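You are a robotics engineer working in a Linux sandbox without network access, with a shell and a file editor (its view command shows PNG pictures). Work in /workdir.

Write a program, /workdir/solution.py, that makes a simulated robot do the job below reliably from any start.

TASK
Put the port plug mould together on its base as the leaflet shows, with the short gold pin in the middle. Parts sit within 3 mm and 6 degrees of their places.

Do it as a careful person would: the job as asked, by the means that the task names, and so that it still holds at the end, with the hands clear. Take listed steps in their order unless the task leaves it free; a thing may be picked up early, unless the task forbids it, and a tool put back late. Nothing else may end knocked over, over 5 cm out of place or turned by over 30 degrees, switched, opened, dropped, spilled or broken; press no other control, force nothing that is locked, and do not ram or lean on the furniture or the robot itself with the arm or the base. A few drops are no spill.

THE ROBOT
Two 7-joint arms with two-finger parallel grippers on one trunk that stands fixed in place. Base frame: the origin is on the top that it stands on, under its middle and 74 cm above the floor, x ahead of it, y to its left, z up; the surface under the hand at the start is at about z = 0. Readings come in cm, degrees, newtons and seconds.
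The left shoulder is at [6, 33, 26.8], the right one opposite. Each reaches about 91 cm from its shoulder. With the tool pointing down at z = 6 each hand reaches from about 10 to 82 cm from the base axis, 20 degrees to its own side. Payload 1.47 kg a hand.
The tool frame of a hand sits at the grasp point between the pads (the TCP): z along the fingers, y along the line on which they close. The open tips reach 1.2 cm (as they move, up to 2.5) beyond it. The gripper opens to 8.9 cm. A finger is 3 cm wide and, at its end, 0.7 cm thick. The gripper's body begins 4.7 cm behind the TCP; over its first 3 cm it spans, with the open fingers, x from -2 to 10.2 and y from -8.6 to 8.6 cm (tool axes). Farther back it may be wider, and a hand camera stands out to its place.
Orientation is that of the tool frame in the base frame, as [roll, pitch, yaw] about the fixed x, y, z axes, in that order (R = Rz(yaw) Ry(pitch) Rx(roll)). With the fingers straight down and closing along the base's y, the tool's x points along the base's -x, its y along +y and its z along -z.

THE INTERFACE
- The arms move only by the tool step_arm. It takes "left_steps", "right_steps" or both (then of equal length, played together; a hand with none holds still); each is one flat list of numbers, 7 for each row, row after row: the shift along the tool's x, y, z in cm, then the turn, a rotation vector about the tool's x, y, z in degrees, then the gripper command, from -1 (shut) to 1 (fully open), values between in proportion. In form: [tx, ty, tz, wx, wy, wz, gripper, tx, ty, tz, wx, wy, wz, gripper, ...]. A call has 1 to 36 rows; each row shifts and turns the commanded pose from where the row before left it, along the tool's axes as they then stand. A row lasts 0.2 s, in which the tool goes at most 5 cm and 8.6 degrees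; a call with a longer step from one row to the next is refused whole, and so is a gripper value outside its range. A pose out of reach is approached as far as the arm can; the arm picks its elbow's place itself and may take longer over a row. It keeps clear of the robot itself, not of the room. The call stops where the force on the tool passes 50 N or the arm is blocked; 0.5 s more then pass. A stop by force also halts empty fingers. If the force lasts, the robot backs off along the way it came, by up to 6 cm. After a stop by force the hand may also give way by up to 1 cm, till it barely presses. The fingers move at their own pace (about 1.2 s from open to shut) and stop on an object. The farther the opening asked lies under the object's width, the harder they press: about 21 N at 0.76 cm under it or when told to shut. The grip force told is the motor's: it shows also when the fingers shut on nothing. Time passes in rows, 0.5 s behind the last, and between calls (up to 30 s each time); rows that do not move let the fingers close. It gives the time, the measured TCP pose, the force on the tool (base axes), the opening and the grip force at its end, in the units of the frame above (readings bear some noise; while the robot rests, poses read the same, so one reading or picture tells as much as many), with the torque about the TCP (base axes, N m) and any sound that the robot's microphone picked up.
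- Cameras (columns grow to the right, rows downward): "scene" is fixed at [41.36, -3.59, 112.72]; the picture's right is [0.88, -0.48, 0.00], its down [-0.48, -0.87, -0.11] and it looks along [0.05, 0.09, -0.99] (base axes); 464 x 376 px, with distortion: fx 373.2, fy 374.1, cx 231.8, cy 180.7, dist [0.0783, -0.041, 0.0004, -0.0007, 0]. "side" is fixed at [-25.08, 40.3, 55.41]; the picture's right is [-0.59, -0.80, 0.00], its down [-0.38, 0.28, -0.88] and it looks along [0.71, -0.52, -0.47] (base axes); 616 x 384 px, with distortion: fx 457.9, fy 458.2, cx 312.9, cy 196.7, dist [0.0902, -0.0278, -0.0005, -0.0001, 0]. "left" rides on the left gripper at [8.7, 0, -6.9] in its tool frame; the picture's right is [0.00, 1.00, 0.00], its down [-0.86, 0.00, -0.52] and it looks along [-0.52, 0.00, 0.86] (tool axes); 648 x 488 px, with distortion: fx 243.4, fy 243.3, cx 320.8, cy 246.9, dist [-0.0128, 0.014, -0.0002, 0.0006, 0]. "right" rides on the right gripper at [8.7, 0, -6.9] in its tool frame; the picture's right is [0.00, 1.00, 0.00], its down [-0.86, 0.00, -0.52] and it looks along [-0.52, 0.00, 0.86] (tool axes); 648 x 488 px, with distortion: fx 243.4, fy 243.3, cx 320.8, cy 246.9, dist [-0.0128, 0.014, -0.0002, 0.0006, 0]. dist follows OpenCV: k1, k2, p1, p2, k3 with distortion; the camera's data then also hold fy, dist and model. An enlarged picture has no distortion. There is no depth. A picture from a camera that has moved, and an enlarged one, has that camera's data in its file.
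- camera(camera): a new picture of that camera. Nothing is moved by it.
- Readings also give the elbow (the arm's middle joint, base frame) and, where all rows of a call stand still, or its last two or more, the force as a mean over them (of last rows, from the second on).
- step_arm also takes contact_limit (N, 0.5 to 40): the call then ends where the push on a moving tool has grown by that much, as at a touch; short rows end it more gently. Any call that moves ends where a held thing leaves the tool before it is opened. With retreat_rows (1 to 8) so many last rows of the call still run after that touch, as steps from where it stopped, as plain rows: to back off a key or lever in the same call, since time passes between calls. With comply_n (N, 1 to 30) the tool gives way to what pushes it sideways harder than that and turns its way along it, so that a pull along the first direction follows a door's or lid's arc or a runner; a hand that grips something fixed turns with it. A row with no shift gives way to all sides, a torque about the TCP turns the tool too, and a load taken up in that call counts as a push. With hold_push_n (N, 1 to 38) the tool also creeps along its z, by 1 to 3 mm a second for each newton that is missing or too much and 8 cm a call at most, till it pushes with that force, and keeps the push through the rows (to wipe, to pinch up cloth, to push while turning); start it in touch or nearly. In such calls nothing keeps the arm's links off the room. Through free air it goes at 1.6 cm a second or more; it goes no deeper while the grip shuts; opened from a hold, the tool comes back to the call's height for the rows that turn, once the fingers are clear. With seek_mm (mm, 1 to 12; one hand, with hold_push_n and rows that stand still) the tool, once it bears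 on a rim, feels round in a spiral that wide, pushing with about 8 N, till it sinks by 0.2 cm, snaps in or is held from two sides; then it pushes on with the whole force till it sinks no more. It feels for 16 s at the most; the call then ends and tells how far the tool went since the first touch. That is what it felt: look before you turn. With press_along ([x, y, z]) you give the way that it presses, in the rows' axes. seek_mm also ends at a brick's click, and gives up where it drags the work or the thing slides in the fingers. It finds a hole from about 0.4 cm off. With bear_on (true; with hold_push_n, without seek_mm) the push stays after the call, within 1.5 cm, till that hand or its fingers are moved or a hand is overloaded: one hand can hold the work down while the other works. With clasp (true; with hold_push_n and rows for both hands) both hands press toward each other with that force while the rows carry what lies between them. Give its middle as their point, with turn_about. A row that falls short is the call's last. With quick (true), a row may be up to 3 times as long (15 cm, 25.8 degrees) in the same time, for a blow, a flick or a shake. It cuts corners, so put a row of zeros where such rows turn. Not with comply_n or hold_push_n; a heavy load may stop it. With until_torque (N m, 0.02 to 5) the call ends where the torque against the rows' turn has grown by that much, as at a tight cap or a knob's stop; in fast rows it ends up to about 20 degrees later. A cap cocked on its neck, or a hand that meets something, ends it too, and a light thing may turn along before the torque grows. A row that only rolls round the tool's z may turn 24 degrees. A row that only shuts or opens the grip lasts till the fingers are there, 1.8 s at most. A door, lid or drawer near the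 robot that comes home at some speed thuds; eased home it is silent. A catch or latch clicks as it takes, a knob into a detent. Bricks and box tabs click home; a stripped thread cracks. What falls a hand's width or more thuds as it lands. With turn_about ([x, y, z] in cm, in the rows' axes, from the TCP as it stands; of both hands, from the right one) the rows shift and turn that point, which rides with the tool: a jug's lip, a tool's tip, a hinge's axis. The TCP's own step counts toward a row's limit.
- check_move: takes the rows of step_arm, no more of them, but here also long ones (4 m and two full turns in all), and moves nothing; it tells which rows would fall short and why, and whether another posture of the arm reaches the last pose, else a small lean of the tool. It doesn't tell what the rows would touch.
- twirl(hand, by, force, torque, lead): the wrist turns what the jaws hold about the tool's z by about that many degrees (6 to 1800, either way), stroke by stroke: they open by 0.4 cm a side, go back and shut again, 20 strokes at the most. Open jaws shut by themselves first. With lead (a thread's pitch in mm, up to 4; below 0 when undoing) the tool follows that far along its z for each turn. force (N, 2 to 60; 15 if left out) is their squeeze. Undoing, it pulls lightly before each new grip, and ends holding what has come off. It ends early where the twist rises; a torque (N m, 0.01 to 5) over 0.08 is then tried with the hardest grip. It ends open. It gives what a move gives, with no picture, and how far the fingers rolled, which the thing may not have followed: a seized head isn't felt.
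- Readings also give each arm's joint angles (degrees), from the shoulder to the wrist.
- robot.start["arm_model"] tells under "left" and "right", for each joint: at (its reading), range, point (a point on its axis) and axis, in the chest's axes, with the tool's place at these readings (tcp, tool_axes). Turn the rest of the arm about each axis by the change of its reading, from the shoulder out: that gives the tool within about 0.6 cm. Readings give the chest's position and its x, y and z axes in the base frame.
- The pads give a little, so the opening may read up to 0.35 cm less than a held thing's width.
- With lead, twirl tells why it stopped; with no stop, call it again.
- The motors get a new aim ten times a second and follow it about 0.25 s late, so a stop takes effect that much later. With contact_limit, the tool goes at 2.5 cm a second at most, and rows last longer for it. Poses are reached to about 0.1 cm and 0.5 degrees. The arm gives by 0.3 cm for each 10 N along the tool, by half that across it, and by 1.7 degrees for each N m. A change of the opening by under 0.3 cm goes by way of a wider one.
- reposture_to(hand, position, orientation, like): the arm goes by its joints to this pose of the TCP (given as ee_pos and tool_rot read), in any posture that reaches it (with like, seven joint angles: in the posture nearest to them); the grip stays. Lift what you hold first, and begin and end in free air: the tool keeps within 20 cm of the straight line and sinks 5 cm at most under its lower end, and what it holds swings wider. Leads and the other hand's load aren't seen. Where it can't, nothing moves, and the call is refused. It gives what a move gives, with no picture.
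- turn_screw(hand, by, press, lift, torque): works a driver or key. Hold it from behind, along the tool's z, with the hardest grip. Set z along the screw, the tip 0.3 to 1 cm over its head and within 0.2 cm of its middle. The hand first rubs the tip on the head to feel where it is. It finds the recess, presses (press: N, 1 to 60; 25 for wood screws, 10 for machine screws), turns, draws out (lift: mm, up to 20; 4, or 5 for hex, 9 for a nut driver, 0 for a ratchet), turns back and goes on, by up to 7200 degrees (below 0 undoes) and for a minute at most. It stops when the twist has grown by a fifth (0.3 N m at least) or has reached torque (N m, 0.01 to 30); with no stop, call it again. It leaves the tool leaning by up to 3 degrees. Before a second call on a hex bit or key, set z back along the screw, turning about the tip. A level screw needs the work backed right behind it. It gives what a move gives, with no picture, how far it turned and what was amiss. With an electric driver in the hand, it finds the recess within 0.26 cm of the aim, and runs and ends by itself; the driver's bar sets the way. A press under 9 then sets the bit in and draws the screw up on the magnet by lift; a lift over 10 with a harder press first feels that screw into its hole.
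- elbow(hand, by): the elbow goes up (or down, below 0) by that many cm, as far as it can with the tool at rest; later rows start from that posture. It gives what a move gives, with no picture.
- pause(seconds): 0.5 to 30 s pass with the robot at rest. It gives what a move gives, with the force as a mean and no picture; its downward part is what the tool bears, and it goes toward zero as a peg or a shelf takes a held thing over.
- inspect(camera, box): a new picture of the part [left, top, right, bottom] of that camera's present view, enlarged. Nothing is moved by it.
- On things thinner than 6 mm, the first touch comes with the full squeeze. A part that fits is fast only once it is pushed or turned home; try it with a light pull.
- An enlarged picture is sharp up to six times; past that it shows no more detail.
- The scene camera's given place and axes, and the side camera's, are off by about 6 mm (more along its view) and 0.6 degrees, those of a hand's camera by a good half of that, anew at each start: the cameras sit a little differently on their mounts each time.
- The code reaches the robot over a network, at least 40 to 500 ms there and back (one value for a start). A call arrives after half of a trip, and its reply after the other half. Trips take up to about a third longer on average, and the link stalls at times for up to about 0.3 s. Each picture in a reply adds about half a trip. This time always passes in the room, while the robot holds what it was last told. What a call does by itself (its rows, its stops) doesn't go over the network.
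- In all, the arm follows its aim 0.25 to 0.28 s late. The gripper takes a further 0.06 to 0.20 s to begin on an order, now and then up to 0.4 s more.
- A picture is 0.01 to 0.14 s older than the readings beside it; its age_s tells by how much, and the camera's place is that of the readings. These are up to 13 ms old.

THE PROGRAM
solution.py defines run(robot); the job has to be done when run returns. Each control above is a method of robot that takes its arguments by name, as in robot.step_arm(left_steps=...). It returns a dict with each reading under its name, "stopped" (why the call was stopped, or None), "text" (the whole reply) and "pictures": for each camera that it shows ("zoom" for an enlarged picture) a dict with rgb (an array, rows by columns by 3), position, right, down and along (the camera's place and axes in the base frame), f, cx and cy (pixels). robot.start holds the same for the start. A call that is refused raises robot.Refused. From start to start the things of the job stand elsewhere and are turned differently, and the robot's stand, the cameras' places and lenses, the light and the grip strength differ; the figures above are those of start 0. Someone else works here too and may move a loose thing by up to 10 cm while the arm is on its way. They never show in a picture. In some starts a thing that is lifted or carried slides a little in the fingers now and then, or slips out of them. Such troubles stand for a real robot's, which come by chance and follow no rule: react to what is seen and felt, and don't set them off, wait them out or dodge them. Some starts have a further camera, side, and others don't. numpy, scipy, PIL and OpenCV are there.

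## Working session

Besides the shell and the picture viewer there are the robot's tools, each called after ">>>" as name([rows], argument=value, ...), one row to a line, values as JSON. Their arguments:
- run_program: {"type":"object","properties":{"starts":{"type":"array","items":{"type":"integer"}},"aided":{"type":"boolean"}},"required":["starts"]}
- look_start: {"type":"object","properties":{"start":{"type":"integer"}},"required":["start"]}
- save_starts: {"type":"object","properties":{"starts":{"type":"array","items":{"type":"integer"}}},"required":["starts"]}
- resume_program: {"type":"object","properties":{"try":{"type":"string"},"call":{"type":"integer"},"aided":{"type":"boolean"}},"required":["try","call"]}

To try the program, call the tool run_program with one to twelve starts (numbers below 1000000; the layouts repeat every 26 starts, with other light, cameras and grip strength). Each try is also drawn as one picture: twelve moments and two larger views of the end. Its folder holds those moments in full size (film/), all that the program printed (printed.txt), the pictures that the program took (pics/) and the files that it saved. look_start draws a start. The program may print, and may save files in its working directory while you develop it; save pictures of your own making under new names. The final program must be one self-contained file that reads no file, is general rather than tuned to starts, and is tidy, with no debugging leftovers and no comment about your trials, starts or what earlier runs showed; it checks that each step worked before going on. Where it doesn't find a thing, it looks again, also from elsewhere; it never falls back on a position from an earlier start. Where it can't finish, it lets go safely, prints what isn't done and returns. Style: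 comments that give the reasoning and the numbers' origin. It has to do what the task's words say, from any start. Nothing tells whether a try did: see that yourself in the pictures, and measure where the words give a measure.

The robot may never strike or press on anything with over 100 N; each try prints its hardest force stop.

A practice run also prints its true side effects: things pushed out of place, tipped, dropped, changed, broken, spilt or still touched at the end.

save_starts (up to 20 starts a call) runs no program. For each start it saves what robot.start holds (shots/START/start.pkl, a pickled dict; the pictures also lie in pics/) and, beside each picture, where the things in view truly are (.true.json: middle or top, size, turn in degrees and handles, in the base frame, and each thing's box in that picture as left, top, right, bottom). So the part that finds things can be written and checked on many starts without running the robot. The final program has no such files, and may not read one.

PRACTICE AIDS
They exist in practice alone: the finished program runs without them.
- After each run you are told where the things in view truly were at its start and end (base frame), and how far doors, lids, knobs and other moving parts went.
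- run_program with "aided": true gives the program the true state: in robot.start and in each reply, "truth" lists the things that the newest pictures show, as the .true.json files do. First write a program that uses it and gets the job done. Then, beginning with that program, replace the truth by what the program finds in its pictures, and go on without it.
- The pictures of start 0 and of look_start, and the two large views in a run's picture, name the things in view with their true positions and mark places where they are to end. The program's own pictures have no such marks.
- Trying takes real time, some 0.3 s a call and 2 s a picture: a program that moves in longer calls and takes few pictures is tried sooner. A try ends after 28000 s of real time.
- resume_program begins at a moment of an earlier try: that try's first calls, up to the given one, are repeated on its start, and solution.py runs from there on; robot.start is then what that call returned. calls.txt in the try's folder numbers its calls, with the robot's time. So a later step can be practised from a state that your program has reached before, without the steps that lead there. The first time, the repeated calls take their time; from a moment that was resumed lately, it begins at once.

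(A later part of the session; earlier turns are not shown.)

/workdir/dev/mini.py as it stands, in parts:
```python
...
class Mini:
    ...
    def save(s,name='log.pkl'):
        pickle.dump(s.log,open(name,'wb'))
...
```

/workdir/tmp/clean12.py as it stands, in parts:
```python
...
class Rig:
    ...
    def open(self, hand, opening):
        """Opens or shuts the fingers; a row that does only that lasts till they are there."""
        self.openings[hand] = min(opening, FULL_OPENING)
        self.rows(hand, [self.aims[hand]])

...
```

```bash
cd /workdir && cmp solution.py tmp/clean12.py && echo same && wc -l solution.py src/*.py && python3 tmp/lint.py; ls; diff -r src src_bak12 && echo src_same
```

```text
same
  2728 solution.py
   239 src/10_geometry.py
   205 src/20_parts.py
   152 src/25_body.py
   368 src/30_vision.py
   186 src/35_hunt.py
   418 src/40_plan.py
   165 src/50_rig.py
   375 src/60_scene.py
   213 src/65_choose.py
   253 src/70_hands.py
   154 src/80_job.py
  5456 total
unused globals ['run']
dev
pics
runs
shots
solution.py
src
src_bak1
src_bak10
src_bak11
src_bak12
src_bak2
src_bak3
src_bak4
src_bak5
src_bak6
src_bak7
src_bak8
src_bak9
start0
tmp
src_same
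```

>>> run_program(starts=[2081,2084,2088,2089,2092,2096,2097])

```text
start 2081: the program ran to its end; ended at 1094 s after 766 calls; force stops 0; side effects: none; picture: runs/031_start2081/film.png
truly, at the start (base frame, cm): ejector plate middle [3.1, -15.6, 0.6], turned -77.0 degrees; retainer plate middle [4.0, 13.5, 0.5], turned -16.0 degrees; core plate middle [25.0, 16.1, 0.9], turned 2.0 degrees; cavity plate middle [17.8, -12.1, 1.1], turned 132.0 degrees; cover plate middle [16.9, 3.3, 0.6], turned -11.0 degrees; sprue puller middle [66.8, 13.0, 5.4], turned -3.0 degrees; spacer block middle [64.3, 27.8, 2.3], turned -154.0 degrees; ejector pin middle [62.3, 13.2, 6.0], turned -3.0 degrees; return spring middle [71.8, -0.4, 1.2], turned 176.0 degrees; core insert middle [40.1, 10.3, 1.0], turned 38.0 degrees; spacer block middle [74.2, -12.5, 2.3], turned -179.0 degrees; ejector pin middle [71.3, 12.8, 6.0], turned -3.0 degrees; return spring middle [52.7, -6.1, 1.2], turned -15.0 degrees; core insert middle [39.3, -14.9, 1.0], turned 143.0 degrees; sprue bush middle [47.0, 16.5, 2.3], turned -84.0 degrees; locating ring middle [58.8, -12.7, 0.6], turned -28.0 degrees
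truly, at the end (base frame, cm): ejector plate middle [40.5, -0.5, 2.2], turned 180.0 degrees; retainer plate middle [40.5, -0.5, 3.3], turned 0.0 degrees; core plate middle [40.5, -0.5, 7.1], turned 0.0 degrees; cavity plate middle [40.6, -0.5, 9.1], turned 180.0 degrees; cover plate middle [40.6, -0.5, 10.8], turned 0.0 degrees; sprue puller middle [40.5, -0.5, 5.2], turned 15.0 degrees; spacer block middle [46.8, -0.6, 3.9], turned 180.0 degrees; ejector pin middle [38.5, -0.5, 5.8], turned -30.0 degrees; return spring middle [44.3, -0.5, 5.0], turned 145.0 degrees; core insert middle [38.5, -0.5, 8.2], turned 22.0 degrees; spacer block middle [34.4, -0.5, 3.9], turned 180.0 degrees; ejector pin middle [42.5, -0.6, 5.8], turned -30.0 degrees; return spring middle [36.9, -0.5, 5.0], turned 15.0 degrees; core insert middle [42.6, -0.5, 8.2], turned 159.0 degrees; sprue bush middle [40.5, -0.6, 10.3], turned -99.0 degrees; locating ring middle [40.5, -0.6, 12.0], turned -29.0 degrees
The mould is put together.

start 2084: the program ran to its end; ended at 1172 s after 904 calls; force stops 0; side effects: none; picture: runs/031_start2084/film.png
truly, at the start (base frame, cm): ejector plate middle [0.1, 21.0, 0.6], turned -84.0 degrees; retainer plate middle [10.4, 13.4, 0.5], turned -82.0 degrees; core plate middle [24.4, 11.1, 0.9], turned -172.0 degrees; cavity plate middle [4.9, -16.0, 1.1], turned -72.0 degrees; cover plate middle [16.7, 0.1, 0.6], turned -173.0 degrees; sprue puller middle [56.3, 13.7, 5.4], turned -19.0 degrees; spacer block middle [35.6, -13.8, 2.3], turned 151.0 degrees; ejector pin middle [52.0, 15.2, 6.0], turned -19.0 degrees; return spring middle [48.1, -12.0, 1.2], turned -129.0 degrees; core insert middle [42.7, -15.3, 1.0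], turned 88.0 degrees; spacer block middle [74.2, 26.5, 2.3], turned 161.0 degrees; ejector pin middle [60.5, 12.3, 6.0], turned -19.0 degrees; return spring middle [75.9, -4.9, 1.2], turned -155.0 degrees; core insert middle [60.2, -21.1, 1.0], turned -106.0 degrees; sprue bush middle [48.1, -19.8, 2.3], turned 149.0 degrees; locating ring middle [86.5, 9.6, 0.6], turned 137.0 degrees
truly, at the end (base frame, cm): ejector plate middle [40.5, -0.5, 2.2], turned 0.0 degrees; retainer plate middle [40.6, -0.5, 3.3], turned 180.0 degrees; core plate middle [40.5, -0.5, 7.1], turned -180.0 degrees; cavity plate middle [40.5, -0.4, 9.1], turned 0.0 degrees; cover plate middle [40.5, -0.5, 10.8], turned -180.0 degrees; sprue puller middle [40.5, -0.5, 5.2], turned -45.0 degrees; spacer block middle [34.3, -0.5, 3.9], turned -180.0 degrees; ejector pin middle [38.5, -0.5, 5.8], turned -45.0 degrees; return spring middle [36.8, -0.5, 5.0], turned -112.0 degrees; core insert middle [38.6, -0.5, 8.2], turned 103.0 degrees; spacer block middle [46.7, -0.4, 3.9], turned -180.0 degrees; ejector pin middle [42.5, -0.5, 5.8], turned -45.0 degrees; return spring middle [44.1, -0.5, 5.0], turned -171.0 degrees; core insert middle [42.5, -0.5, 8.2], turned -75.0 degrees; sprue bush middle [40.5, -0.5, 10.3], turned 149.0 degrees; locating ring middle [40.6, -0.4, 12.0], turned 32.0 degrees
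At the spacer block, looking again: stopped in row 5 (left hand): the held thing left the tool; the commanded pose is now the measured one
At the cover plate, looking again: stopped (left hand): the held thing left the tool; the commanded pose is now the measured one
The mould is put together.

start 2088: the program ran to its end; ended at 1098 s after 865 calls; force stops 0; side effects: none; picture: runs/031_start2088/film.png
truly, at the start (base frame, cm): ejector plate middle [18.7, -15.3, 0.6], turned -119.0 degrees; retainer plate middle [4.5, 18.5, 0.5], turned -114.0 degrees; core plate middle [27.1, 13.1, 0.9], turned -27.0 degrees; cavity plate middle [30.4, -23.9, 1.1], turned 105.0 degrees; cover plate middle [20.9, 0.9, 0.6], turned 1.0 degrees; sprue puller middle [63.2, -0.9, 5.4], turned 33.0 degrees; spacer block middle [77.8, -13.4, 2.3], turned -146.0 degrees; ejector pin middle [59.4, -3.4, 6.0], turned 33.0 degrees; return spring middle [82.2, 7.0, 1.2], turned -177.0 degrees; core insert middle [40.1, 9.5, 1.0], turned 2.0 degrees; spacer block middle [47.0, -13.5, 2.3], turned -85.0 degrees; ejector pin middle [66.9, 1.5, 6.0], turned 33.0 degrees; return spring middle [57.3, 15.6, 1.2], turned 26.0 degrees; core insert middle [56.9, -18.4, 1.0], turned -67.0 degrees; sprue bush middle [61.4, 10.9, 2.3], turned 152.0 degrees; locating ring middle [83.4, 13.1, 0.6], turned 97.0 degrees
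truly, at the end (base frame, cm): ejector plate middle [40.5, -0.6, 2.2], turned 0.0 degrees; retainer plate middle [40.5, -0.5, 3.3], turned 180.0 degrees; core plate middle [40.5, -0.4, 7.1], turned 0.0 degrees; cavity plate middle [40.5, -0.6, 9.1], turned -180.0 degrees; cover plate middle [40.5, -0.5, 10.8], turned 0.0 degrees; sprue puller middle [40.5, -0.5, 5.2], turned 15.0 degrees; spacer block middle [46.7, -0.6, 3.9], turned 180.0 degrees; ejector pin middle [38.5, -0.5, 5.8], turned 15.0 degrees; return spring middle [44.2, -0.5, 5.0], turned -133.0 degrees; core insert middle [38.5, -0.5, 8.2], turned -43.0 degrees; spacer block middle [34.3, -0.5, 3.9], turned 0.0 degrees; ejector pin middle [42.5, -0.5, 5.8], turned 15.0 degrees; return spring middle [36.8, -0.4, 5.0], turned -78.0 degrees; core insert middle [42.5, -0.5, 8.2], turned -37.0 degrees; sprue bush middle [40.5, -0.5, 10.3], turned 179.0 degrees; locating ring middle [40.4, -0.6, 12.0], turned 97.0 degrees
At the spring, looking again: stopped in row 9 (right hand): the force on the tool changed by as much as was asked; the commanded pose now lies on the row's line, as far along as the tool got
At the spring, looking again: stopped in row 8 (right hand): the force on the tool changed by as much as was asked; the commanded pose now lies on the row's line, as far along as the tool got
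The mould is put together.

start 2089: the program ran to its end; ended at 1076 s after 795 calls; force stops 0; side effects: none; picture: runs/031_start2089/film.png
truly, at the start (base frame, cm): ejector plate middle [79.7, 0.7, 0.6], turned 121.0 degrees; retainer plate middle [69.0, -13.2, 0.5], turned 90.0 degrees; core plate middle [38.9, -12.4, 0.9], turned -166.0 degrees; cavity plate middle [47.9, 14.2, 1.1], turned 11.0 degrees; cover plate middle [60.1, 1.4, 0.6], turned 17.0 degrees; sprue puller middle [21.2, -12.1, 5.4], turned 178.0 degrees; spacer block middle [18.3, 28.3, 2.3], turned 134.0 degrees; ejector pin middle [25.7, -12.3, 6.0], turned 178.0 degrees; return spring middle [7.4, 2.6, 1.2], turned -78.0 degrees; core insert middle [4.6, 13.1, 1.0], turned -53.0 degrees; spacer block middle [12.5, -19.7, 2.3], turned -42.0 degrees; ejector pin middle [16.7, -12.0, 6.0], turned 178.0 degrees; return spring middle [3.3, -6.8, 1.2], turned 22.0 degrees; core insert middle [22.2, -4.9, 1.0], turned -111.0 degrees; sprue bush middle [18.4, 0.6, 2.3], turned 46.0 degrees; locating ring middle [3.8, -20.8, 0.6], turned -2.0 degrees
truly, at the end (base frame, cm): ejector plate middle [39.5, 0.5, 2.2], turned 0.0 degrees; retainer plate middle [39.5, 0.5, 3.3], turned 0.0 degrees; core plate middle [39.6, 0.6, 7.1], turned -180.0 degrees; cavity plate middle [39.5, 0.5, 9.1], turned 0.0 degrees; cover plate middle [39.5, 0.5, 10.8], turned 0.0 degrees; sprue puller middle [39.5, 0.5, 5.2], turned -150.0 degrees; spacer block middle [45.7, 0.5, 3.9], turned -180.0 degrees; ejector pin middle [41.5, 0.5, 5.8], turned 15.0 degrees; return spring middle [35.9, 0.5, 5.0], turned -108.0 degrees; core insert middle [37.5, 0.6, 8.2], turned -9.0 degrees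; spacer block middle [33.4, 0.5, 3.9], turned -180.0 degrees; ejector pin middle [37.6, 0.5, 5.8], turned -14.0 degrees; core insert middle [41.5, 0.5, 8.2], turned -101.0 degrees; sprue bush middle [39.5, 0.6, 10.3], turned 15.0 degrees; locating ring middle [39.5, 0.7, 12.0], turned -31.0 degrees
At the core insert, looking again: the core insert is not where it was
The mould is put together.

start 2092: the program ran to its end; ended at 1240 s after 810 calls; force stops 0; side effects: none; picture: runs/031_start2092/film.png
truly, at the start (base frame, cm): ejector plate middle [79.8, 24.4, 0.6], turned 47.0 degrees; retainer plate middle [88.0, -20.2, 0.5], turned -46.0 degrees; core plate middle [64.1, -15.6, 0.9], turned 169.0 degrees; cavity plate middle [56.5, 20.0, 1.1], turned -19.0 degrees; cover plate middle [71.3, 2.3, 0.6], turned -89.0 degrees; sprue puller middle [27.3, -8.6, 5.4], turned 172.0 degrees; spacer block middle [29.2, 13.1, 2.3], turned -111.0 degrees; ejector pin middle [31.8, -9.2, 6.0], turned 172.0 degrees; return spring middle [32.7, -34.0, 1.2], turned -149.0 degrees; core insert middle [29.1, 1.6, 1.0], turned 26.0 degrees; spacer block middle [4.9, 13.1, 2.3], turned 155.0 degrees; ejector pin middle [22.8, -8.0, 6.0], turned 172.0 degrees; return spring middle [22.9, 1.7, 1.2], turned -74.0 degrees; core insert middle [42.7, -17.3, 1.0], turned -28.0 degrees; sprue bush middle [27.9, -18.4, 2.3], turned -55.0 degrees; locating ring middle [50.4, -14.9, 0.6], turned -29.0 degrees
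truly, at the end (base frame, cm): ejector plate middle [49.5, 0.5, 2.2], turned -180.0 degrees; retainer plate middle [49.5, 0.5, 3.3], turned 0.0 degrees; core plate middle [49.5, 0.5, 7.1], turned -180.0 degrees; cavity plate middle [49.4, 0.5, 9.1], turned 0.0 degrees; cover plate middle [49.5, 0.5, 10.8], turned 0.0 degrees; sprue puller middle [49.5, 0.5, 5.2], turned -150.0 degrees; spacer block middle [55.8, 0.5, 3.9], turned -180.0 degrees; ejector pin middle [51.5, 0.5, 5.8], turned -165.0 degrees; return spring middle [45.7, 0.6, 5.0], turned 37.0 degrees; core insert middle [51.5, 0.5, 8.2], turned 12.0 degrees; spacer block middle [43.4, 0.5, 3.9], turned 0.0 degrees; ejector pin middle [47.5, 0.5, 5.8], turned -150.0 degrees; return spring middle [53.3, 0.6, 5.0], turned -108.0 degrees; sprue bush middle [49.5, 0.5, 10.3], turned -10.0 degrees; locating ring middle [49.5, 0.4, 12.0], turned -14.0 degrees
The mould is put together.

start 2096: the program ran to its end; ended at 1122 s after 793 calls; force stops 0; side effects: none; picture: runs/031_start2096/film.png
truly, at the start (base frame, cm): ejector plate middle [71.0, 25.7, 0.6], turned -61.0 degrees; retainer plate middle [61.3, 49.0, 0.5], turned 82.0 degrees; core plate middle [54.7, 15.8, 0.9], turned -127.0 degrees; cavity plate middle [46.6, 37.3, 1.1], turned 159.0 degrees; cover plate middle [33.3, 28.5, 0.6], turned -162.0 degrees; sprue puller middle [31.1, -0.5, 5.4], turned -150.0 degrees; spacer block middle [8.1, -21.9, 2.3], turned -170.0 degrees; ejector pin middle [35.0, 1.7, 6.0], turned -150.0 degrees; return spring middle [28.4, -15.2, 1.2], turned 122.0 degrees; core insert middle [25.1, 5.3, 1.0], turned -116.0 degrees; spacer block middle [-6.3, -9.4, 2.3], turned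 -112.0 degrees; ejector pin middle [27.2, -2.8, 6.0], turned -150.0 degrees; return spring middle [21.6, 8.7, 1.2], turned 144.0 degrees; core insert middle [16.2, 5.1, 1.0], turned -158.0 degrees; sprue bush middle [43.4, 6.9, 2.3], turned 82.0 degrees; locating ring middle [20.4, -13.4, 0.6], turned 64.0 degrees
truly, at the end (base frame, cm): ejector plate middle [34.7, 14.1, 2.2], turned -135.0 degrees; retainer plate middle [34.6, 14.1, 3.3], turned 45.0 degrees; core plate middle [34.6, 14.1, 7.1], turned -135.0 degrees; cavity plate middle [34.6, 14.1, 9.1], turned -135.0 degrees; cover plate middle [34.7, 14.1, 10.8], turned -135.0 degrees; sprue puller middle [34.7, 14.1, 5.2], turned -135.0 degrees; spacer block middle [39.0, 18.6, 3.9], turned -135.0 degrees; return spring middle [37.3, 16.8, 5.0], turned 153.0 degrees; core insert middle [33.2, 12.7, 8.2], turned 120.0 degrees; spacer block middle [30.3, 9.8, 3.9], turned 45.0 degrees; ejector pin middle [33.3, 12.7, 5.8], turned -120.0 degrees; return spring middle [32.1, 11.6, 5.0], turned 156.0 degrees; core insert middle [36.1, 15.5, 8.2], turned -174.0 degrees; sprue bush middle [34.6, 14.2, 10.3], turned 97.0 degrees; locating ring middle [34.6, 14.2, 12.0], turned 90.0 degrees
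At the spring, looking again: the spring has swung, so the hand's way must be checked again
At the core insert, looking again: the core insert is not where it was
At the cavity plate, looking again: stopped in row 8 (left hand): the held thing left the tool; the commanded pose is now the measured one
The mould is put together.

start 2097: the program ran to its end; ended at 936 s after 773 calls; force stops 0; side effects: none; picture: runs/031_start2097/film.png
truly, at the start (base frame, cm): ejector plate middle [83.2, 8.5, 0.6], turned 100.0 degrees; retainer plate middle [69.8, 4.1, 0.5], turned 160.0 degrees; core plate middle [70.7, -24.5, 0.9], turned 109.0 degrees; cavity plate middle [48.5, 13.0, 1.1], turned 178.0 degrees; cover plate middle [53.5, 27.3, 0.6], turned 73.0 degrees; sprue puller middle [17.5, -11.5, 5.4], turned 180.0 degrees; spacer block middle [16.0, 18.6, 2.3], turned 59.0 degrees; ejector pin middle [22.0, -11.5, 6.0], turned 180.0 degrees; return spring middle [-5.1, -17.8, 1.2], turned -147.0 degrees; core insert middle [39.8, -9.2, 1.0], turned 10.0 degrees; spacer block middle [23.0, 9.4, 2.3], turned 3.0 degrees; ejector pin middle [13.0, -11.5, 6.0], turned 180.0 degrees; return spring middle [32.0, 9.4, 1.2], turned 113.0 degrees; core insert middle [17.4, -18.4, 1.0], turned 65.0 degrees; sprue bush middle [31.0, -11.4, 2.3], turned -17.0 degrees; locating ring middle [14.0, -4.3, 0.6], turned 162.0 degrees
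truly, at the end (base frame, cm): ejector plate middle [39.5, 0.5, 2.2], turned 0.0 degrees; retainer plate middle [39.5, 0.5, 3.3], turned -180.0 degrees; core plate middle [39.5, 0.5, 7.1], turned -180.0 degrees; cavity plate middle [39.4, 0.5, 9.1], turned -180.0 degrees; cover plate middle [39.5, 0.5, 10.8], turned 0.0 degrees; spacer block middle [33.4, 0.5, 3.9], turned 0.0 degrees; ejector pin middle [41.5, 0.5, 5.8], turned -150.0 degrees; return spring middle [35.9, 0.5, 5.0], turned 168.0 degrees; core insert middle [41.5, 0.5, 8.2], turned 54.0 degrees; spacer block middle [45.8, 0.6, 3.9], turned 0.0 degrees; return spring middle [43.2, 0.5, 5.0], turned 143.0 degrees; core insert middle [37.5, 0.5, 8.2], turned 109.0 degrees; sprue bush middle [39.5, 0.5, 10.3], turned -1.0 degrees; locating ring middle [39.5, 0.5, 12.0], turned -167.0 degrees
The mould is put together.
```

>>> run_program(starts=[2099,2100,2101,2102,2103,2104,2105])

```text
start 2099: the program ran to its end; ended at 877 s after 779 calls; force stops 0; side effects: none; picture: runs/032_start2099/film.png
truly, at the start (base frame, cm): ejector plate middle [61.6, -13.3, 0.6], turned 39.0 degrees; retainer plate middle [84.5, 7.2, 0.5], turned -44.0 degrees; core plate middle [44.5, -11.7, 0.9], turned -160.0 degrees; cavity plate middle [64.4, 20.9, 1.1], turned -125.0 degrees; cover plate middle [84.3, -5.2, 0.6], turned 178.0 degrees; sprue puller middle [23.7, -13.2, 5.4], turned 179.0 degrees; spacer block middle [13.2, 6.0, 2.3], turned 60.0 degrees; ejector pin middle [28.2, -13.3, 6.0], turned 179.0 degrees; return spring middle [28.9, -6.0, 1.2], turned 112.0 degrees; core insert middle [63.7, 2.9, 1.0], turned -1.0 degrees; spacer block middle [47.9, 14.6, 2.3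], turned -4.0 degrees; ejector pin middle [19.2, -13.1, 6.0], turned 179.0 degrees; return spring middle [33.4, -10.1, 1.2], turned 29.0 degrees; core insert middle [30.1, 19.4, 1.0], turned -96.0 degrees; sprue bush middle [34.6, -0.5, 2.3], turned -24.0 degrees; locating ring middle [25.5, -26.1, 0.6], turned -93.0 degrees
truly, at the end (base frame, cm): ejector plate middle [49.5, 0.6, 2.2], turned 0.0 degrees; retainer plate middle [49.5, 0.5, 3.3], turned 0.0 degrees; core plate middle [49.5, 0.5, 7.1], turned -180.0 degrees; cavity plate middle [49.5, 0.5, 9.1], turned -180.0 degrees; cover plate middle [49.6, 0.5, 10.8], turned 180.0 degrees; sprue puller middle [49.6, 0.5, 5.2], turned -90.0 degrees; spacer block middle [43.4, 0.5, 3.9], turned 0.0 degrees; ejector pin middle [51.6, 0.6, 5.8], turned -150.0 degrees; return spring middle [45.8, 0.4, 5.0], turned 142.0 degrees; core insert middle [47.5, 0.5, 8.2], turned 0.0 degrees; spacer block middle [55.8, 0.5, 3.9], turned 0.0 degrees; ejector pin middle [47.5, 0.5, 5.8], turned -135.0 degrees; return spring middle [53.2, 0.5, 5.0], turned 30.0 degrees; core insert middle [51.5, 0.5, 8.2], turned -126.0 degrees; sprue bush middle [49.5, 0.5, 10.3], turned -39.0 degrees; locating ring middle [49.5, 0.5, 12.0], turned -78.0 degrees
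The mould is put together.

start 2100: the program ran to its end; ended at 992 s after 744 calls; force stops 0; side effects: none; picture: runs/032_start2100/film.png
truly, at the start (base frame, cm): ejector plate middle [61.5, 46.6, 0.6], turned 15.0 degrees; retainer plate middle [72.0, 37.1, 0.5], turned -133.0 degrees; core plate middle [69.8, 21.8, 0.9], turned 120.0 degrees; cavity plate middle [52.8, 31.7, 1.1], turned -59.0 degrees; cover plate middle [30.5, 30.8, 0.6], turned 19.0 degrees; sprue puller middle [33.8, -7.0, 5.4], turned -145.0 degrees; spacer block middle [47.4, 5.4, 2.3], turned -31.0 degrees; ejector pin middle [37.5, -4.4, 6.0], turned -145.0 degrees; return spring middle [9.8, -0.9, 1.2], turned -119.0 degrees; core insert middle [39.5, 3.2, 1.0], turned -136.0 degrees; spacer block middle [11.0, -19.5, 2.3], turned -164.0 degrees; ejector pin middle [30.1, -9.6, 6.0], turned -145.0 degrees; return spring middle [12.0, 20.1, 1.2], turned 40.0 degrees; core insert middle [21.2, -0.7, 1.0], turned 0.0 degrees; sprue bush middle [9.1, 8.1, 2.3], turned -175.0 degrees; locating ring middle [18.1, 21.9, 0.6], turned -37.0 degrees
truly, at the end (base frame, cm): ejector plate middle [34.7, 14.2, 2.2], turned 44.0 degrees; retainer plate middle [34.7, 14.2, 3.3], turned -135.0 degrees; core plate middle [34.7, 14.1, 7.1], turned 45.0 degrees; cavity plate middle [34.7, 14.2, 9.1], turned 45.0 degrees; cover plate middle [34.6, 14.2, 10.8], turned 45.0 degrees; sprue puller middle [34.7, 14.1, 5.2], turned -120.0 degrees; spacer block middle [39.1, 18.5, 3.9], turned 45.0 degrees; ejector pin middle [36.1, 15.6, 5.8], turned -136.0 degrees; core insert middle [36.2, 15.5, 8.2], turned 45.0 degrees; spacer block middle [30.2, 9.7, 3.9], turned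 45.0 degrees; ejector pin middle [33.3, 12.8, 5.8], turned -120.0 degrees; return spring middle [32.1, 11.6, 5.0], turned 116.0 degrees; core insert middle [33.3, 12.7, 8.2], turned 30.0 degrees; sprue bush middle [34.7, 14.2, 10.3], turned 155.0 degrees; locating ring middle [34.8, 14.2, 12.0], turned -67.0 degrees
At the core plate, looking again: the core plate is not where it was
The mould is put together.

start 2101: the program ran to its end; ended at 883 s after 690 calls; force stops 0; side effects: none; picture: runs/032_start2101/film.png
truly, at the start (base frame, cm): ejector plate middle [14.0, -3.9, 0.6], turned 14.0 degrees; retainer plate middle [10.1, 7.0, 0.5], turned -10.0 degrees; core plate middle [45.1, 13.9, 0.9], turned 18.0 degrees; cavity plate middle [38.0, -16.3, 1.1], turned -115.0 degrees; cover plate middle [29.7, 1.3, 0.6], turned -5.0 degrees; sprue puller middle [64.6, 8.3, 5.4], turned -27.0 degrees; spacer block middle [50.1, -8.8, 2.3], turned 21.0 degrees; ejector pin middle [60.6, 10.3, 6.0], turned -27.0 degrees; return spring middle [75.0, -15.8, 1.2], turned -71.0 degrees; core insert middle [52.0, -15.4, 1.0], turned -46.0 degrees; spacer block middle [72.5, -6.4, 2.3], turned -72.0 degrees; ejector pin middle [68.6, 6.2, 6.0], turned -27.0 degrees; return spring middle [86.1, 7.1, 1.2], turned -9.0 degrees; core insert middle [61.3, -24.7, 1.0], turned 41.0 degrees; sprue bush middle [58.2, 18.1, 2.3], turned 69.0 degrees; locating ring middle [81.3, -1.2, 0.6], turned 25.0 degrees
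truly, at the end (base frame, cm): ejector plate middle [50.5, -0.5, 2.2], turned -180.0 degrees; retainer plate middle [50.5, -0.5, 3.3], turned 0.0 degrees; core plate middle [50.5, -0.5, 7.1], turned 0.0 degrees; cavity plate middle [50.4, -0.6, 9.1], turned -180.0 degrees; cover plate middle [50.4, -0.5, 10.8], turned 0.0 degrees; sprue puller middle [50.5, -0.5, 5.2], turned -45.0 degrees; spacer block middle [44.4, -0.5, 3.9], turned 0.0 degrees; ejector pin middle [48.5, -0.5, 5.8], turned -45.0 degrees; return spring middle [46.8, -0.5, 5.0], turned -56.0 degrees; core insert middle [48.6, -0.5, 8.2], turned -31.0 degrees; spacer block middle [56.7, -0.5, 3.9], turned 180.0 degrees; ejector pin middle [52.5, -0.5, 5.8], turned -45.0 degrees; return spring middle [54.1, -0.5, 5.0], turned 21.0 degrees; core insert middle [52.5, -0.5, 8.2], turned 71.0 degrees; sprue bush middle [50.4, -0.5, 10.3], turned 54.0 degrees; locating ring middle [50.4, -0.5, 12.0], turned -35.0 degrees
The mould is put together.

start 2102: the program ran to its end; ended at 1040 s after 838 calls; force stops 0; side effects: none; picture: runs/032_start2102/film.png
truly, at the start (base frame, cm): ejector plate middle [80.0, 20.9, 0.6], turned -40.0 degrees; retainer plate middle [86.6, -4.2, 0.5], turned 144.0 degrees; core plate middle [69.3, -10.3, 0.9], turned 28.0 degrees; cavity plate middle [64.0, 22.8, 1.1], turned -119.0 degrees; cover plate middle [42.7, 13.7, 0.6], turned 162.0 degrees; sprue puller middle [28.7, -10.4, 5.4], turned -175.0 degrees; spacer block middle [32.8, -19.3, 2.3], turned -177.0 degrees; ejector pin middle [33.2, -10.0, 6.0], turned -175.0 degrees; return spring middle [22.3, -2.8, 1.2], turned -124.0 degrees; core insert middle [55.3, -9.1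, 1.0], turned 114.0 degrees; spacer block middle [31.1, -1.1, 2.3], turned -118.0 degrees; ejector pin middle [24.3, -10.9, 6.0], turned -175.0 degrees; return spring middle [17.7, -16.7, 1.2], turned -77.0 degrees; core insert middle [53.1, -20.0, 1.0], turned 7.0 degrees; sprue bush middle [36.1, 5.5, 2.3], turned 161.0 degrees; locating ring middle [17.2, 6.4, 0.6], turned 6.0 degrees
truly, at the end (base frame, cm): ejector plate middle [49.5, 0.5, 2.2], turned 180.0 degrees; retainer plate middle [49.5, 0.5, 3.3], turned 0.0 degrees; core plate middle [49.6, 0.6, 7.1], turned 0.0 degrees; cavity plate middle [49.4, 0.4, 9.1], turned -180.0 degrees; cover plate middle [49.5, 0.5, 10.8], turned -180.0 degrees; sprue puller middle [49.5, 0.5, 5.2], turned -150.0 degrees; spacer block middle [43.4, 0.6, 3.9], turned -180.0 degrees; ejector pin middle [51.5, 0.5, 5.8], turned -150.0 degrees; return spring middle [45.8, 0.5, 5.0], turned -95.0 degrees; core insert middle [51.6, 0.5, 8.2], turned 160.0 degrees; spacer block middle [55.8, 0.5, 3.9], turned 0.0 degrees; ejector pin middle [47.5, 0.5, 5.8], turned -150.0 degrees; return spring middle [53.3, 0.5, 5.0], turned 13.0 degrees; core insert middle [47.5, 0.6, 8.2], turned 38.0 degrees; sprue bush middle [49.5, 0.4, 10.3], turned 161.0 degrees; locating ring middle [49.5, 0.4, 12.0], turned -39.0 degrees
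At the retainer plate, looking again: the retainer plate is not where it was
The mould is put together.

start 2103: the program ran to its end; ended at 1119 s after 721 calls; force stops 0; side effects: none; picture: runs/032_start2103/film.png
truly, at the start (base frame, cm): ejector plate middle [67.0, 9.8, 0.6], turned 91.0 degrees; retainer plate middle [85.8, -7.8, 0.5], turned -165.0 degrees; core plate middle [62.7, -10.9, 0.9], turned 7.0 degrees; cavity plate middle [52.5, 24.0, 1.1], turned 136.0 degrees; cover plate middle [45.7, -12.3, 0.6], turned 66.0 degrees; sprue puller middle [24.7, -14.6, 5.4], turned 151.0 degrees; spacer block middle [11.8, 14.8, 2.3], turned -141.0 degrees; ejector pin middle [28.7, -16.8, 6.0], turned 151.0 degrees; return spring middle [1.4, -10.1, 1.2], turned 51.0 degrees; core insert middle [9.2, -11.3, 1.0], turned -29.0 degrees; spacer block middle [18.5, -0.2, 2.3], turned -132.0 degrees; ejector pin middle [20.8, -12.4, 6.0], turned 151.0 degrees; return spring middle [12.6, 21.8, 1.2], turned 134.0 degrees; core insert middle [8.8, -4.6, 1.0], turned 105.0 degrees; sprue bush middle [34.5, 11.3, 2.3], turned -57.0 degrees; locating ring middle [25.8, 14.6, 0.6], turned -75.0 degrees
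truly, at the end (base frame, cm): ejector plate middle [39.5, 0.5, 2.2], turned -180.0 degrees; retainer plate middle [39.5, 0.5, 3.3], turned 0.0 degrees; core plate middle [39.5, 0.5, 7.1], turned 0.0 degrees; cavity plate middle [39.5, 0.5, 9.1], turned 180.0 degrees; cover plate middle [39.6, 0.5, 10.8], turned -180.0 degrees; sprue puller middle [39.6, 0.5, 5.2], turned 180.0 degrees; spacer block middle [33.3, 0.5, 3.9], turned -180.0 degrees; ejector pin middle [37.6, 0.5, 5.8], turned -180.0 degrees; return spring middle [43.3, 0.5, 5.0], turned 155.0 degrees; core insert middle [41.6, 0.5, 8.2], turned 61.0 degrees; spacer block middle [45.7, 0.5, 3.9], turned -180.0 degrees; ejector pin middle [41.6, 0.5, 5.8], turned 180.0 degrees; return spring middle [35.8, 0.6, 5.0], turned 144.0 degrees; core insert middle [37.6, 0.5, 8.2], turned -179.0 degrees; sprue bush middle [39.6, 0.5, 10.3], turned -56.0 degrees; locating ring middle [39.6, 0.5, 12.0], turned -105.0 degrees
The mould is put together.

start 2104: the program ran to its end; ended at 1130 s after 729 calls; force stops 0; side effects: none; picture: runs/032_start2104/film.png
truly, at the start (base frame, cm): ejector plate middle [60.0, 48.3, 0.6], turned -113.0 degrees; retainer plate middle [71.2, 27.8, 0.5], turned -51.0 degrees; core plate middle [61.3, 17.3, 0.9], turned -140.0 degrees; cavity plate middle [41.9, 44.1, 1.1], turned 65.0 degrees; cover plate middle [51.5, 24.8, 0.6], turned 74.0 degrees; sprue puller middle [22.8, -4.2, 5.4], turned -135.0 degrees; spacer block middle [32.3, -17.4, 2.3], turned 4.0 degrees; ejector pin middle [26.0, -1.0, 6.0], turned -135.0 degrees; return spring middle [-7.8, 6.4, 1.2], turned 168.0 degrees; core insert middle [47.1, 7.7, 1.0], turned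 -16.0 degrees; spacer block middle [20.3, 3.2, 2.3], turned 14.0 degrees; ejector pin middle [19.7, -7.4, 6.0], turned -135.0 degrees; return spring middle [39.8, 5.1, 1.2], turned 4.0 degrees; core insert middle [40.2, -0.9, 1.0], turned 92.0 degrees; sprue bush middle [10.0, -2.5, 2.3], turned 32.0 degrees; locating ring middle [22.2, 19.7, 0.6], turned -99.0 degrees
truly, at the end (base frame, cm): ejector plate middle [34.7, 14.1, 2.2], turned -135.0 degrees; retainer plate middle [34.7, 14.1, 3.3], turned -135.0 degrees; core plate middle [34.7, 14.1, 7.1], turned -135.0 degrees; cavity plate middle [34.7, 14.2, 9.1], turned 45.0 degrees; cover plate middle [34.6, 14.2, 10.8], turned 45.0 degrees; sprue puller middle [34.7, 14.1, 5.2], turned -106.0 degrees; spacer block middle [39.0, 18.6, 3.9], turned 45.0 degrees; ejector pin middle [36.1, 15.5, 5.8], turned 75.0 degrees; return spring middle [32.1, 11.6, 5.0], turned 77.0 degrees; core insert middle [36.1, 15.5, 8.2], turned -16.0 degrees; spacer block middle [30.3, 9.8, 3.9], turned 45.0 degrees; ejector pin middle [33.2, 12.7, 5.8], turned -105.0 degrees; return spring middle [37.3, 16.7, 5.0], turned -174.0 degrees; core insert middle [33.3, 12.7, 8.2], turned 107.0 degrees; sprue bush middle [34.6, 14.1, 10.3], turned 78.0 degrees; locating ring middle [34.6, 14.1, 12.0], turned -99.0 degrees
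At the core plate, looking again: stopped in row 6 (left hand): the held thing left the tool; the commanded pose is now the measured one
At the core plate, looking again: the core plate has swung, so the hand's way must be checked again
The mould is put together.

start 2105: the program ran to its end; ended at 1002 s after 817 calls; force stops 0; side effects: none; picture: runs/032_start2105/film.png
truly, at the start (base frame, cm): ejector plate middle [80.1, 6.2, 0.6], turned 5.0 degrees; retainer plate middle [84.6, -19.1, 0.5], turned 133.0 degrees; core plate middle [68.5, -12.6, 0.9], turned 150.0 degrees; cavity plate middle [75.8, 21.1, 1.1], turned -108.0 degrees; cover plate middle [46.1, -14.9, 0.6], turned -153.0 degrees; sprue puller middle [29.3, -3.6, 5.4], turned 149.0 degrees; spacer block middle [48.6, 14.4, 2.3], turned 26.0 degrees; ejector pin middle [33.2, -5.9, 6.0], turned 149.0 degrees; return spring middle [19.4, 11.8, 1.2], turned -30.0 degrees; core insert middle [65.8, 1.3, 1.0], turned 76.0 degrees; spacer block middle [10.9, -7.0, 2.3], turned -71.0 degrees; ejector pin middle [25.5, -1.3, 6.0], turned 149.0 degrees; return spring middle [21.5, 17.7, 1.2], turned 92.0 degrees; core insert middle [51.4, 7.8, 1.0], turned -102.0 degrees; sprue bush middle [22.7, -15.0, 2.3], turned -171.0 degrees; locating ring middle [31.7, 18.1, 0.6], turned 99.0 degrees
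truly, at the end (base frame, cm): ejector plate middle [49.5, 0.5, 2.2], turned 0.0 degrees; retainer plate middle [49.5, 0.5, 3.3], turned -180.0 degrees; core plate middle [49.5, 0.5, 7.1], turned 180.0 degrees; cavity plate middle [49.5, 0.5, 9.1], turned -180.0 degrees; cover plate middle [49.6, 0.5, 10.8], turned -180.0 degrees; sprue puller middle [49.6, 0.5, 5.2], turned 165.0 degrees; spacer block middle [55.8, 0.5, 3.9], turned 0.0 degrees; ejector pin middle [51.6, 0.5, 5.8], turned 168.0 degrees; return spring middle [45.8, 0.5, 5.0], turned -74.0 degrees; spacer block middle [43.3, 0.4, 3.9], turned 0.0 degrees; ejector pin middle [47.6, 0.5, 5.8], turned 180.0 degrees; return spring middle [53.3, 0.5, 5.0], turned 63.0 degrees; core insert middle [47.6, 0.5, 8.2], turned 167.0 degrees; sprue bush middle [49.5, 0.4, 10.3], turned -142.0 degrees; locating ring middle [49.5, 0.5, 12.0], turned 69.0 degrees
At the spacer block, looking again: the spacer block is not where it was
The mould is put together.
```

```bash
cd /workdir; ls runs/031_start2097 runs/031_start2097/film; ls runs/031_start2097/pics | wc -l; ls runs/031_start2097/pics | tail -5; head -c 1200 runs/031_start2097/calls.txt; echo; for d in runs/03[012]_*; do echo $d lean=$(grep -ci -E "leant|blocked|thud" $d/calls.txt); done
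```

```text
runs/031_start2097:
calls.txt
film
film.png
pics
printed.txt
solution.py

runs/031_start2097/film:
00_0s.png
01_34s.png
02_68s.png
03_112s.png
04_163s.png
05_226s.png
06_317s.png
07_436s.png
08_569s.png
09_703s.png
10_822s.png
11_936s.png
530
817_zoom.png
818_zoom.json
818_zoom.png
829_zoom.json
829_zoom.png
1 5.8 s reposture_to
2 7.0 s reposture_to
3 8.2 s reposture_to
4 9.4 s reposture_to
5 10.6 s reposture_to
6 11.8 s reposture_to
7 12.6 s step_arm
8 15.1 s reposture_to
9 16.1 s pause
10 16.2 s inspect
11 17.9 s reposture_to
12 18.9 s pause
13 19.0 s inspect
14 20.5 s reposture_to
15 21.6 s pause
16 21.7 s inspect
17 23.0 s reposture_to
18 24.0 s pause
19 24.1 s inspect
20 25.8 s reposture_to
21 26.9 s pause
22 27.1 s inspect
23 28.6 s reposture_to
24 29.6 s pause
25 29.7 s inspect
26 34.0 s reposture_to
27 34.8 s step_arm
28 37.2 s reposture_to
29 38.3 s pause
30 38.3 s inspect
31 40.0 s reposture_to
32 41.1 s pause
33 41.1 s inspect
34 42.8 s reposture_to
35 43.9 s pause
36 43.9 s inspect
37 45.4 s reposture_to
38 46.4 s pause
39 46.5 s inspect
40 48.2 s reposture_to
41 49.3 s pause
42 49.3 s inspect
43 50.8 s reposture_to
44 51.9 s pause
45 51.9 s inspect
46 54.8 s reposture_to
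47 55.9 s pause
48 55.9 s camera
49 56.4 s inspect
50 56.8 s inspect
51 57.0 s inspect
52 57.3 s inspect
53 57.5 s inspect
54 57.8 s inspect
55 58.2 s inspect
56 58.5 s inspect
57 59.1 s inspect
58 59.3 s inspect
59 59.6 s inspect
60 59.8 s inspect
61 60.1 s inspect
62 60.4 s inspect
63 60.8 s inspect
64 6
runs/030_start2054 lean=0
runs/030_start2056 lean=0
runs/030_start2057 lean=0
runs/030_start2059 lean=0
runs/030_start2060 lean=0
runs/030_start2061 lean=0
runs/030_start2064 lean=0
runs/030_start2065 lean=0
runs/030_start2067 lean=0
runs/030_start2068 lean=0
runs/030_start2069 lean=0
runs/030_start2072 lean=0
runs/031_start2081 lean=0
runs/031_start2084 lean=0
runs/031_start2088 lean=0
runs/031_start2089 lean=0
runs/031_start2092 lean=0
runs/031_start2096 lean=0
runs/031_start2097 lean=0
runs/032_start2099 lean=0
runs/032_start2100 lean=0
runs/032_start2101 lean=0
runs/032_start2102 lean=0
runs/032_start2103 lean=0
runs/032_start2104 lean=0
runs/032_start2105 lean=0
```

View /workdir/runs/031_start2097/film.png

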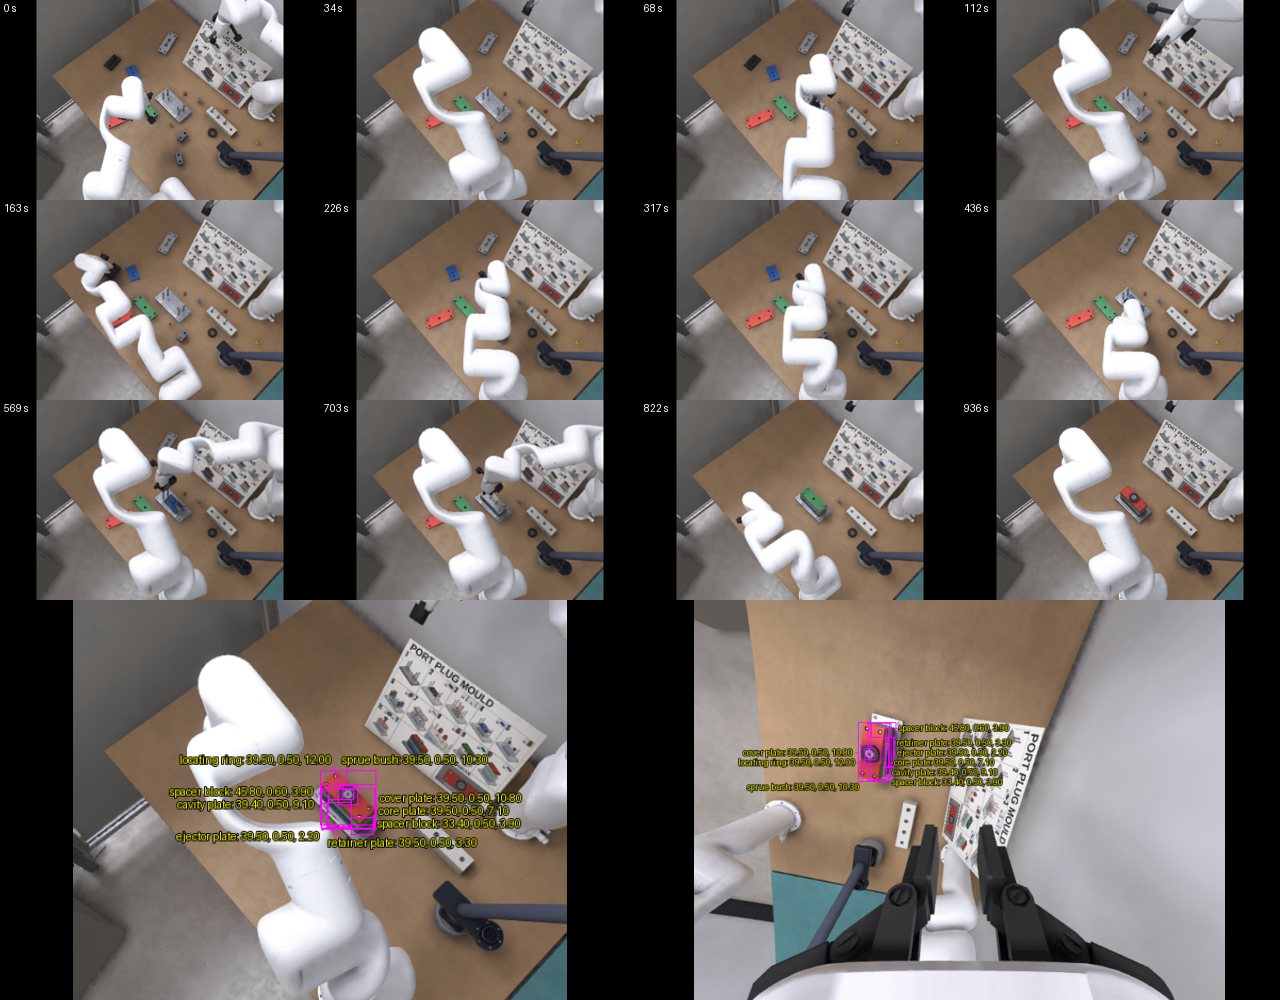

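```bash
cd /workdir && cat runs/031_start2097/pics/818_zoom.json | head -c 700; echo; cat > tmp/t80.py <<'EOF'
import sys, glob, json, os
import numpy as np
from PIL import Image, ImageDraw
def sheet(run, base, out, n=24):
    rows=[]
    for j in sorted(glob.glob(run+'/pics/*.json'), key=lambda s:int(os.path.basename(s).split('_')[0])):
        if 'true' in j: continue
        d=json.load(open(j))
        p=np.array(d['position']); a=np.array(d['along']); r=np.array(d['right']); dn=np.array(d['down'])
        q=np.array([*base,5.])-p
        z=q@a
        if z<3 or z>45: continue
        f=d.get('f',d.get('fx'))
        im=Image.open(j[:-5]+'.png')
        u=d['cx']+f*(q@r)/z; v=d['cy']+f*(q@dn)/z
        if 0.2*im.width<u<0.8*im.width and 0.2*im.height<v<0.8*im.height:
            rows.append((j,im))
    idx=np.unique(np.linspace(0,len(rows)-1,n).round().astype(int))
    S=Image.new('RGB',(6*260,4*200))
    for k,i in enumerate(idx):
        j,im=rows[i]; im=im.copy(); im.thumbnail((258,198))
        ImageDraw.Draw(im).text((3,3),os.path.basename(j)[:-5],fill=(255,255,0))
        S.paste(im,(k%6*260,k//6*200))
    S.save(out); print(len(rows))
if __name__=='__main__':
    sheet(sys.argv[1],(float(sys.argv[2]),float(sys.argv[3])),'tmp/a.png')
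EOF
python3 tmp/t80.py runs/031_start2097 39.5 0.5
```

```text
{"position": [46.93, -3.93, 23.15], "right": [-0.4955, -0.8686, 0.0016], "down": [-0.7411, 0.4237, 0.5206], "along": [-0.4528, 0.2569, -0.8538], "f": 1047.7, "cx": 314.7, "cy": 163.3, "age_s": 0.114}
81
```

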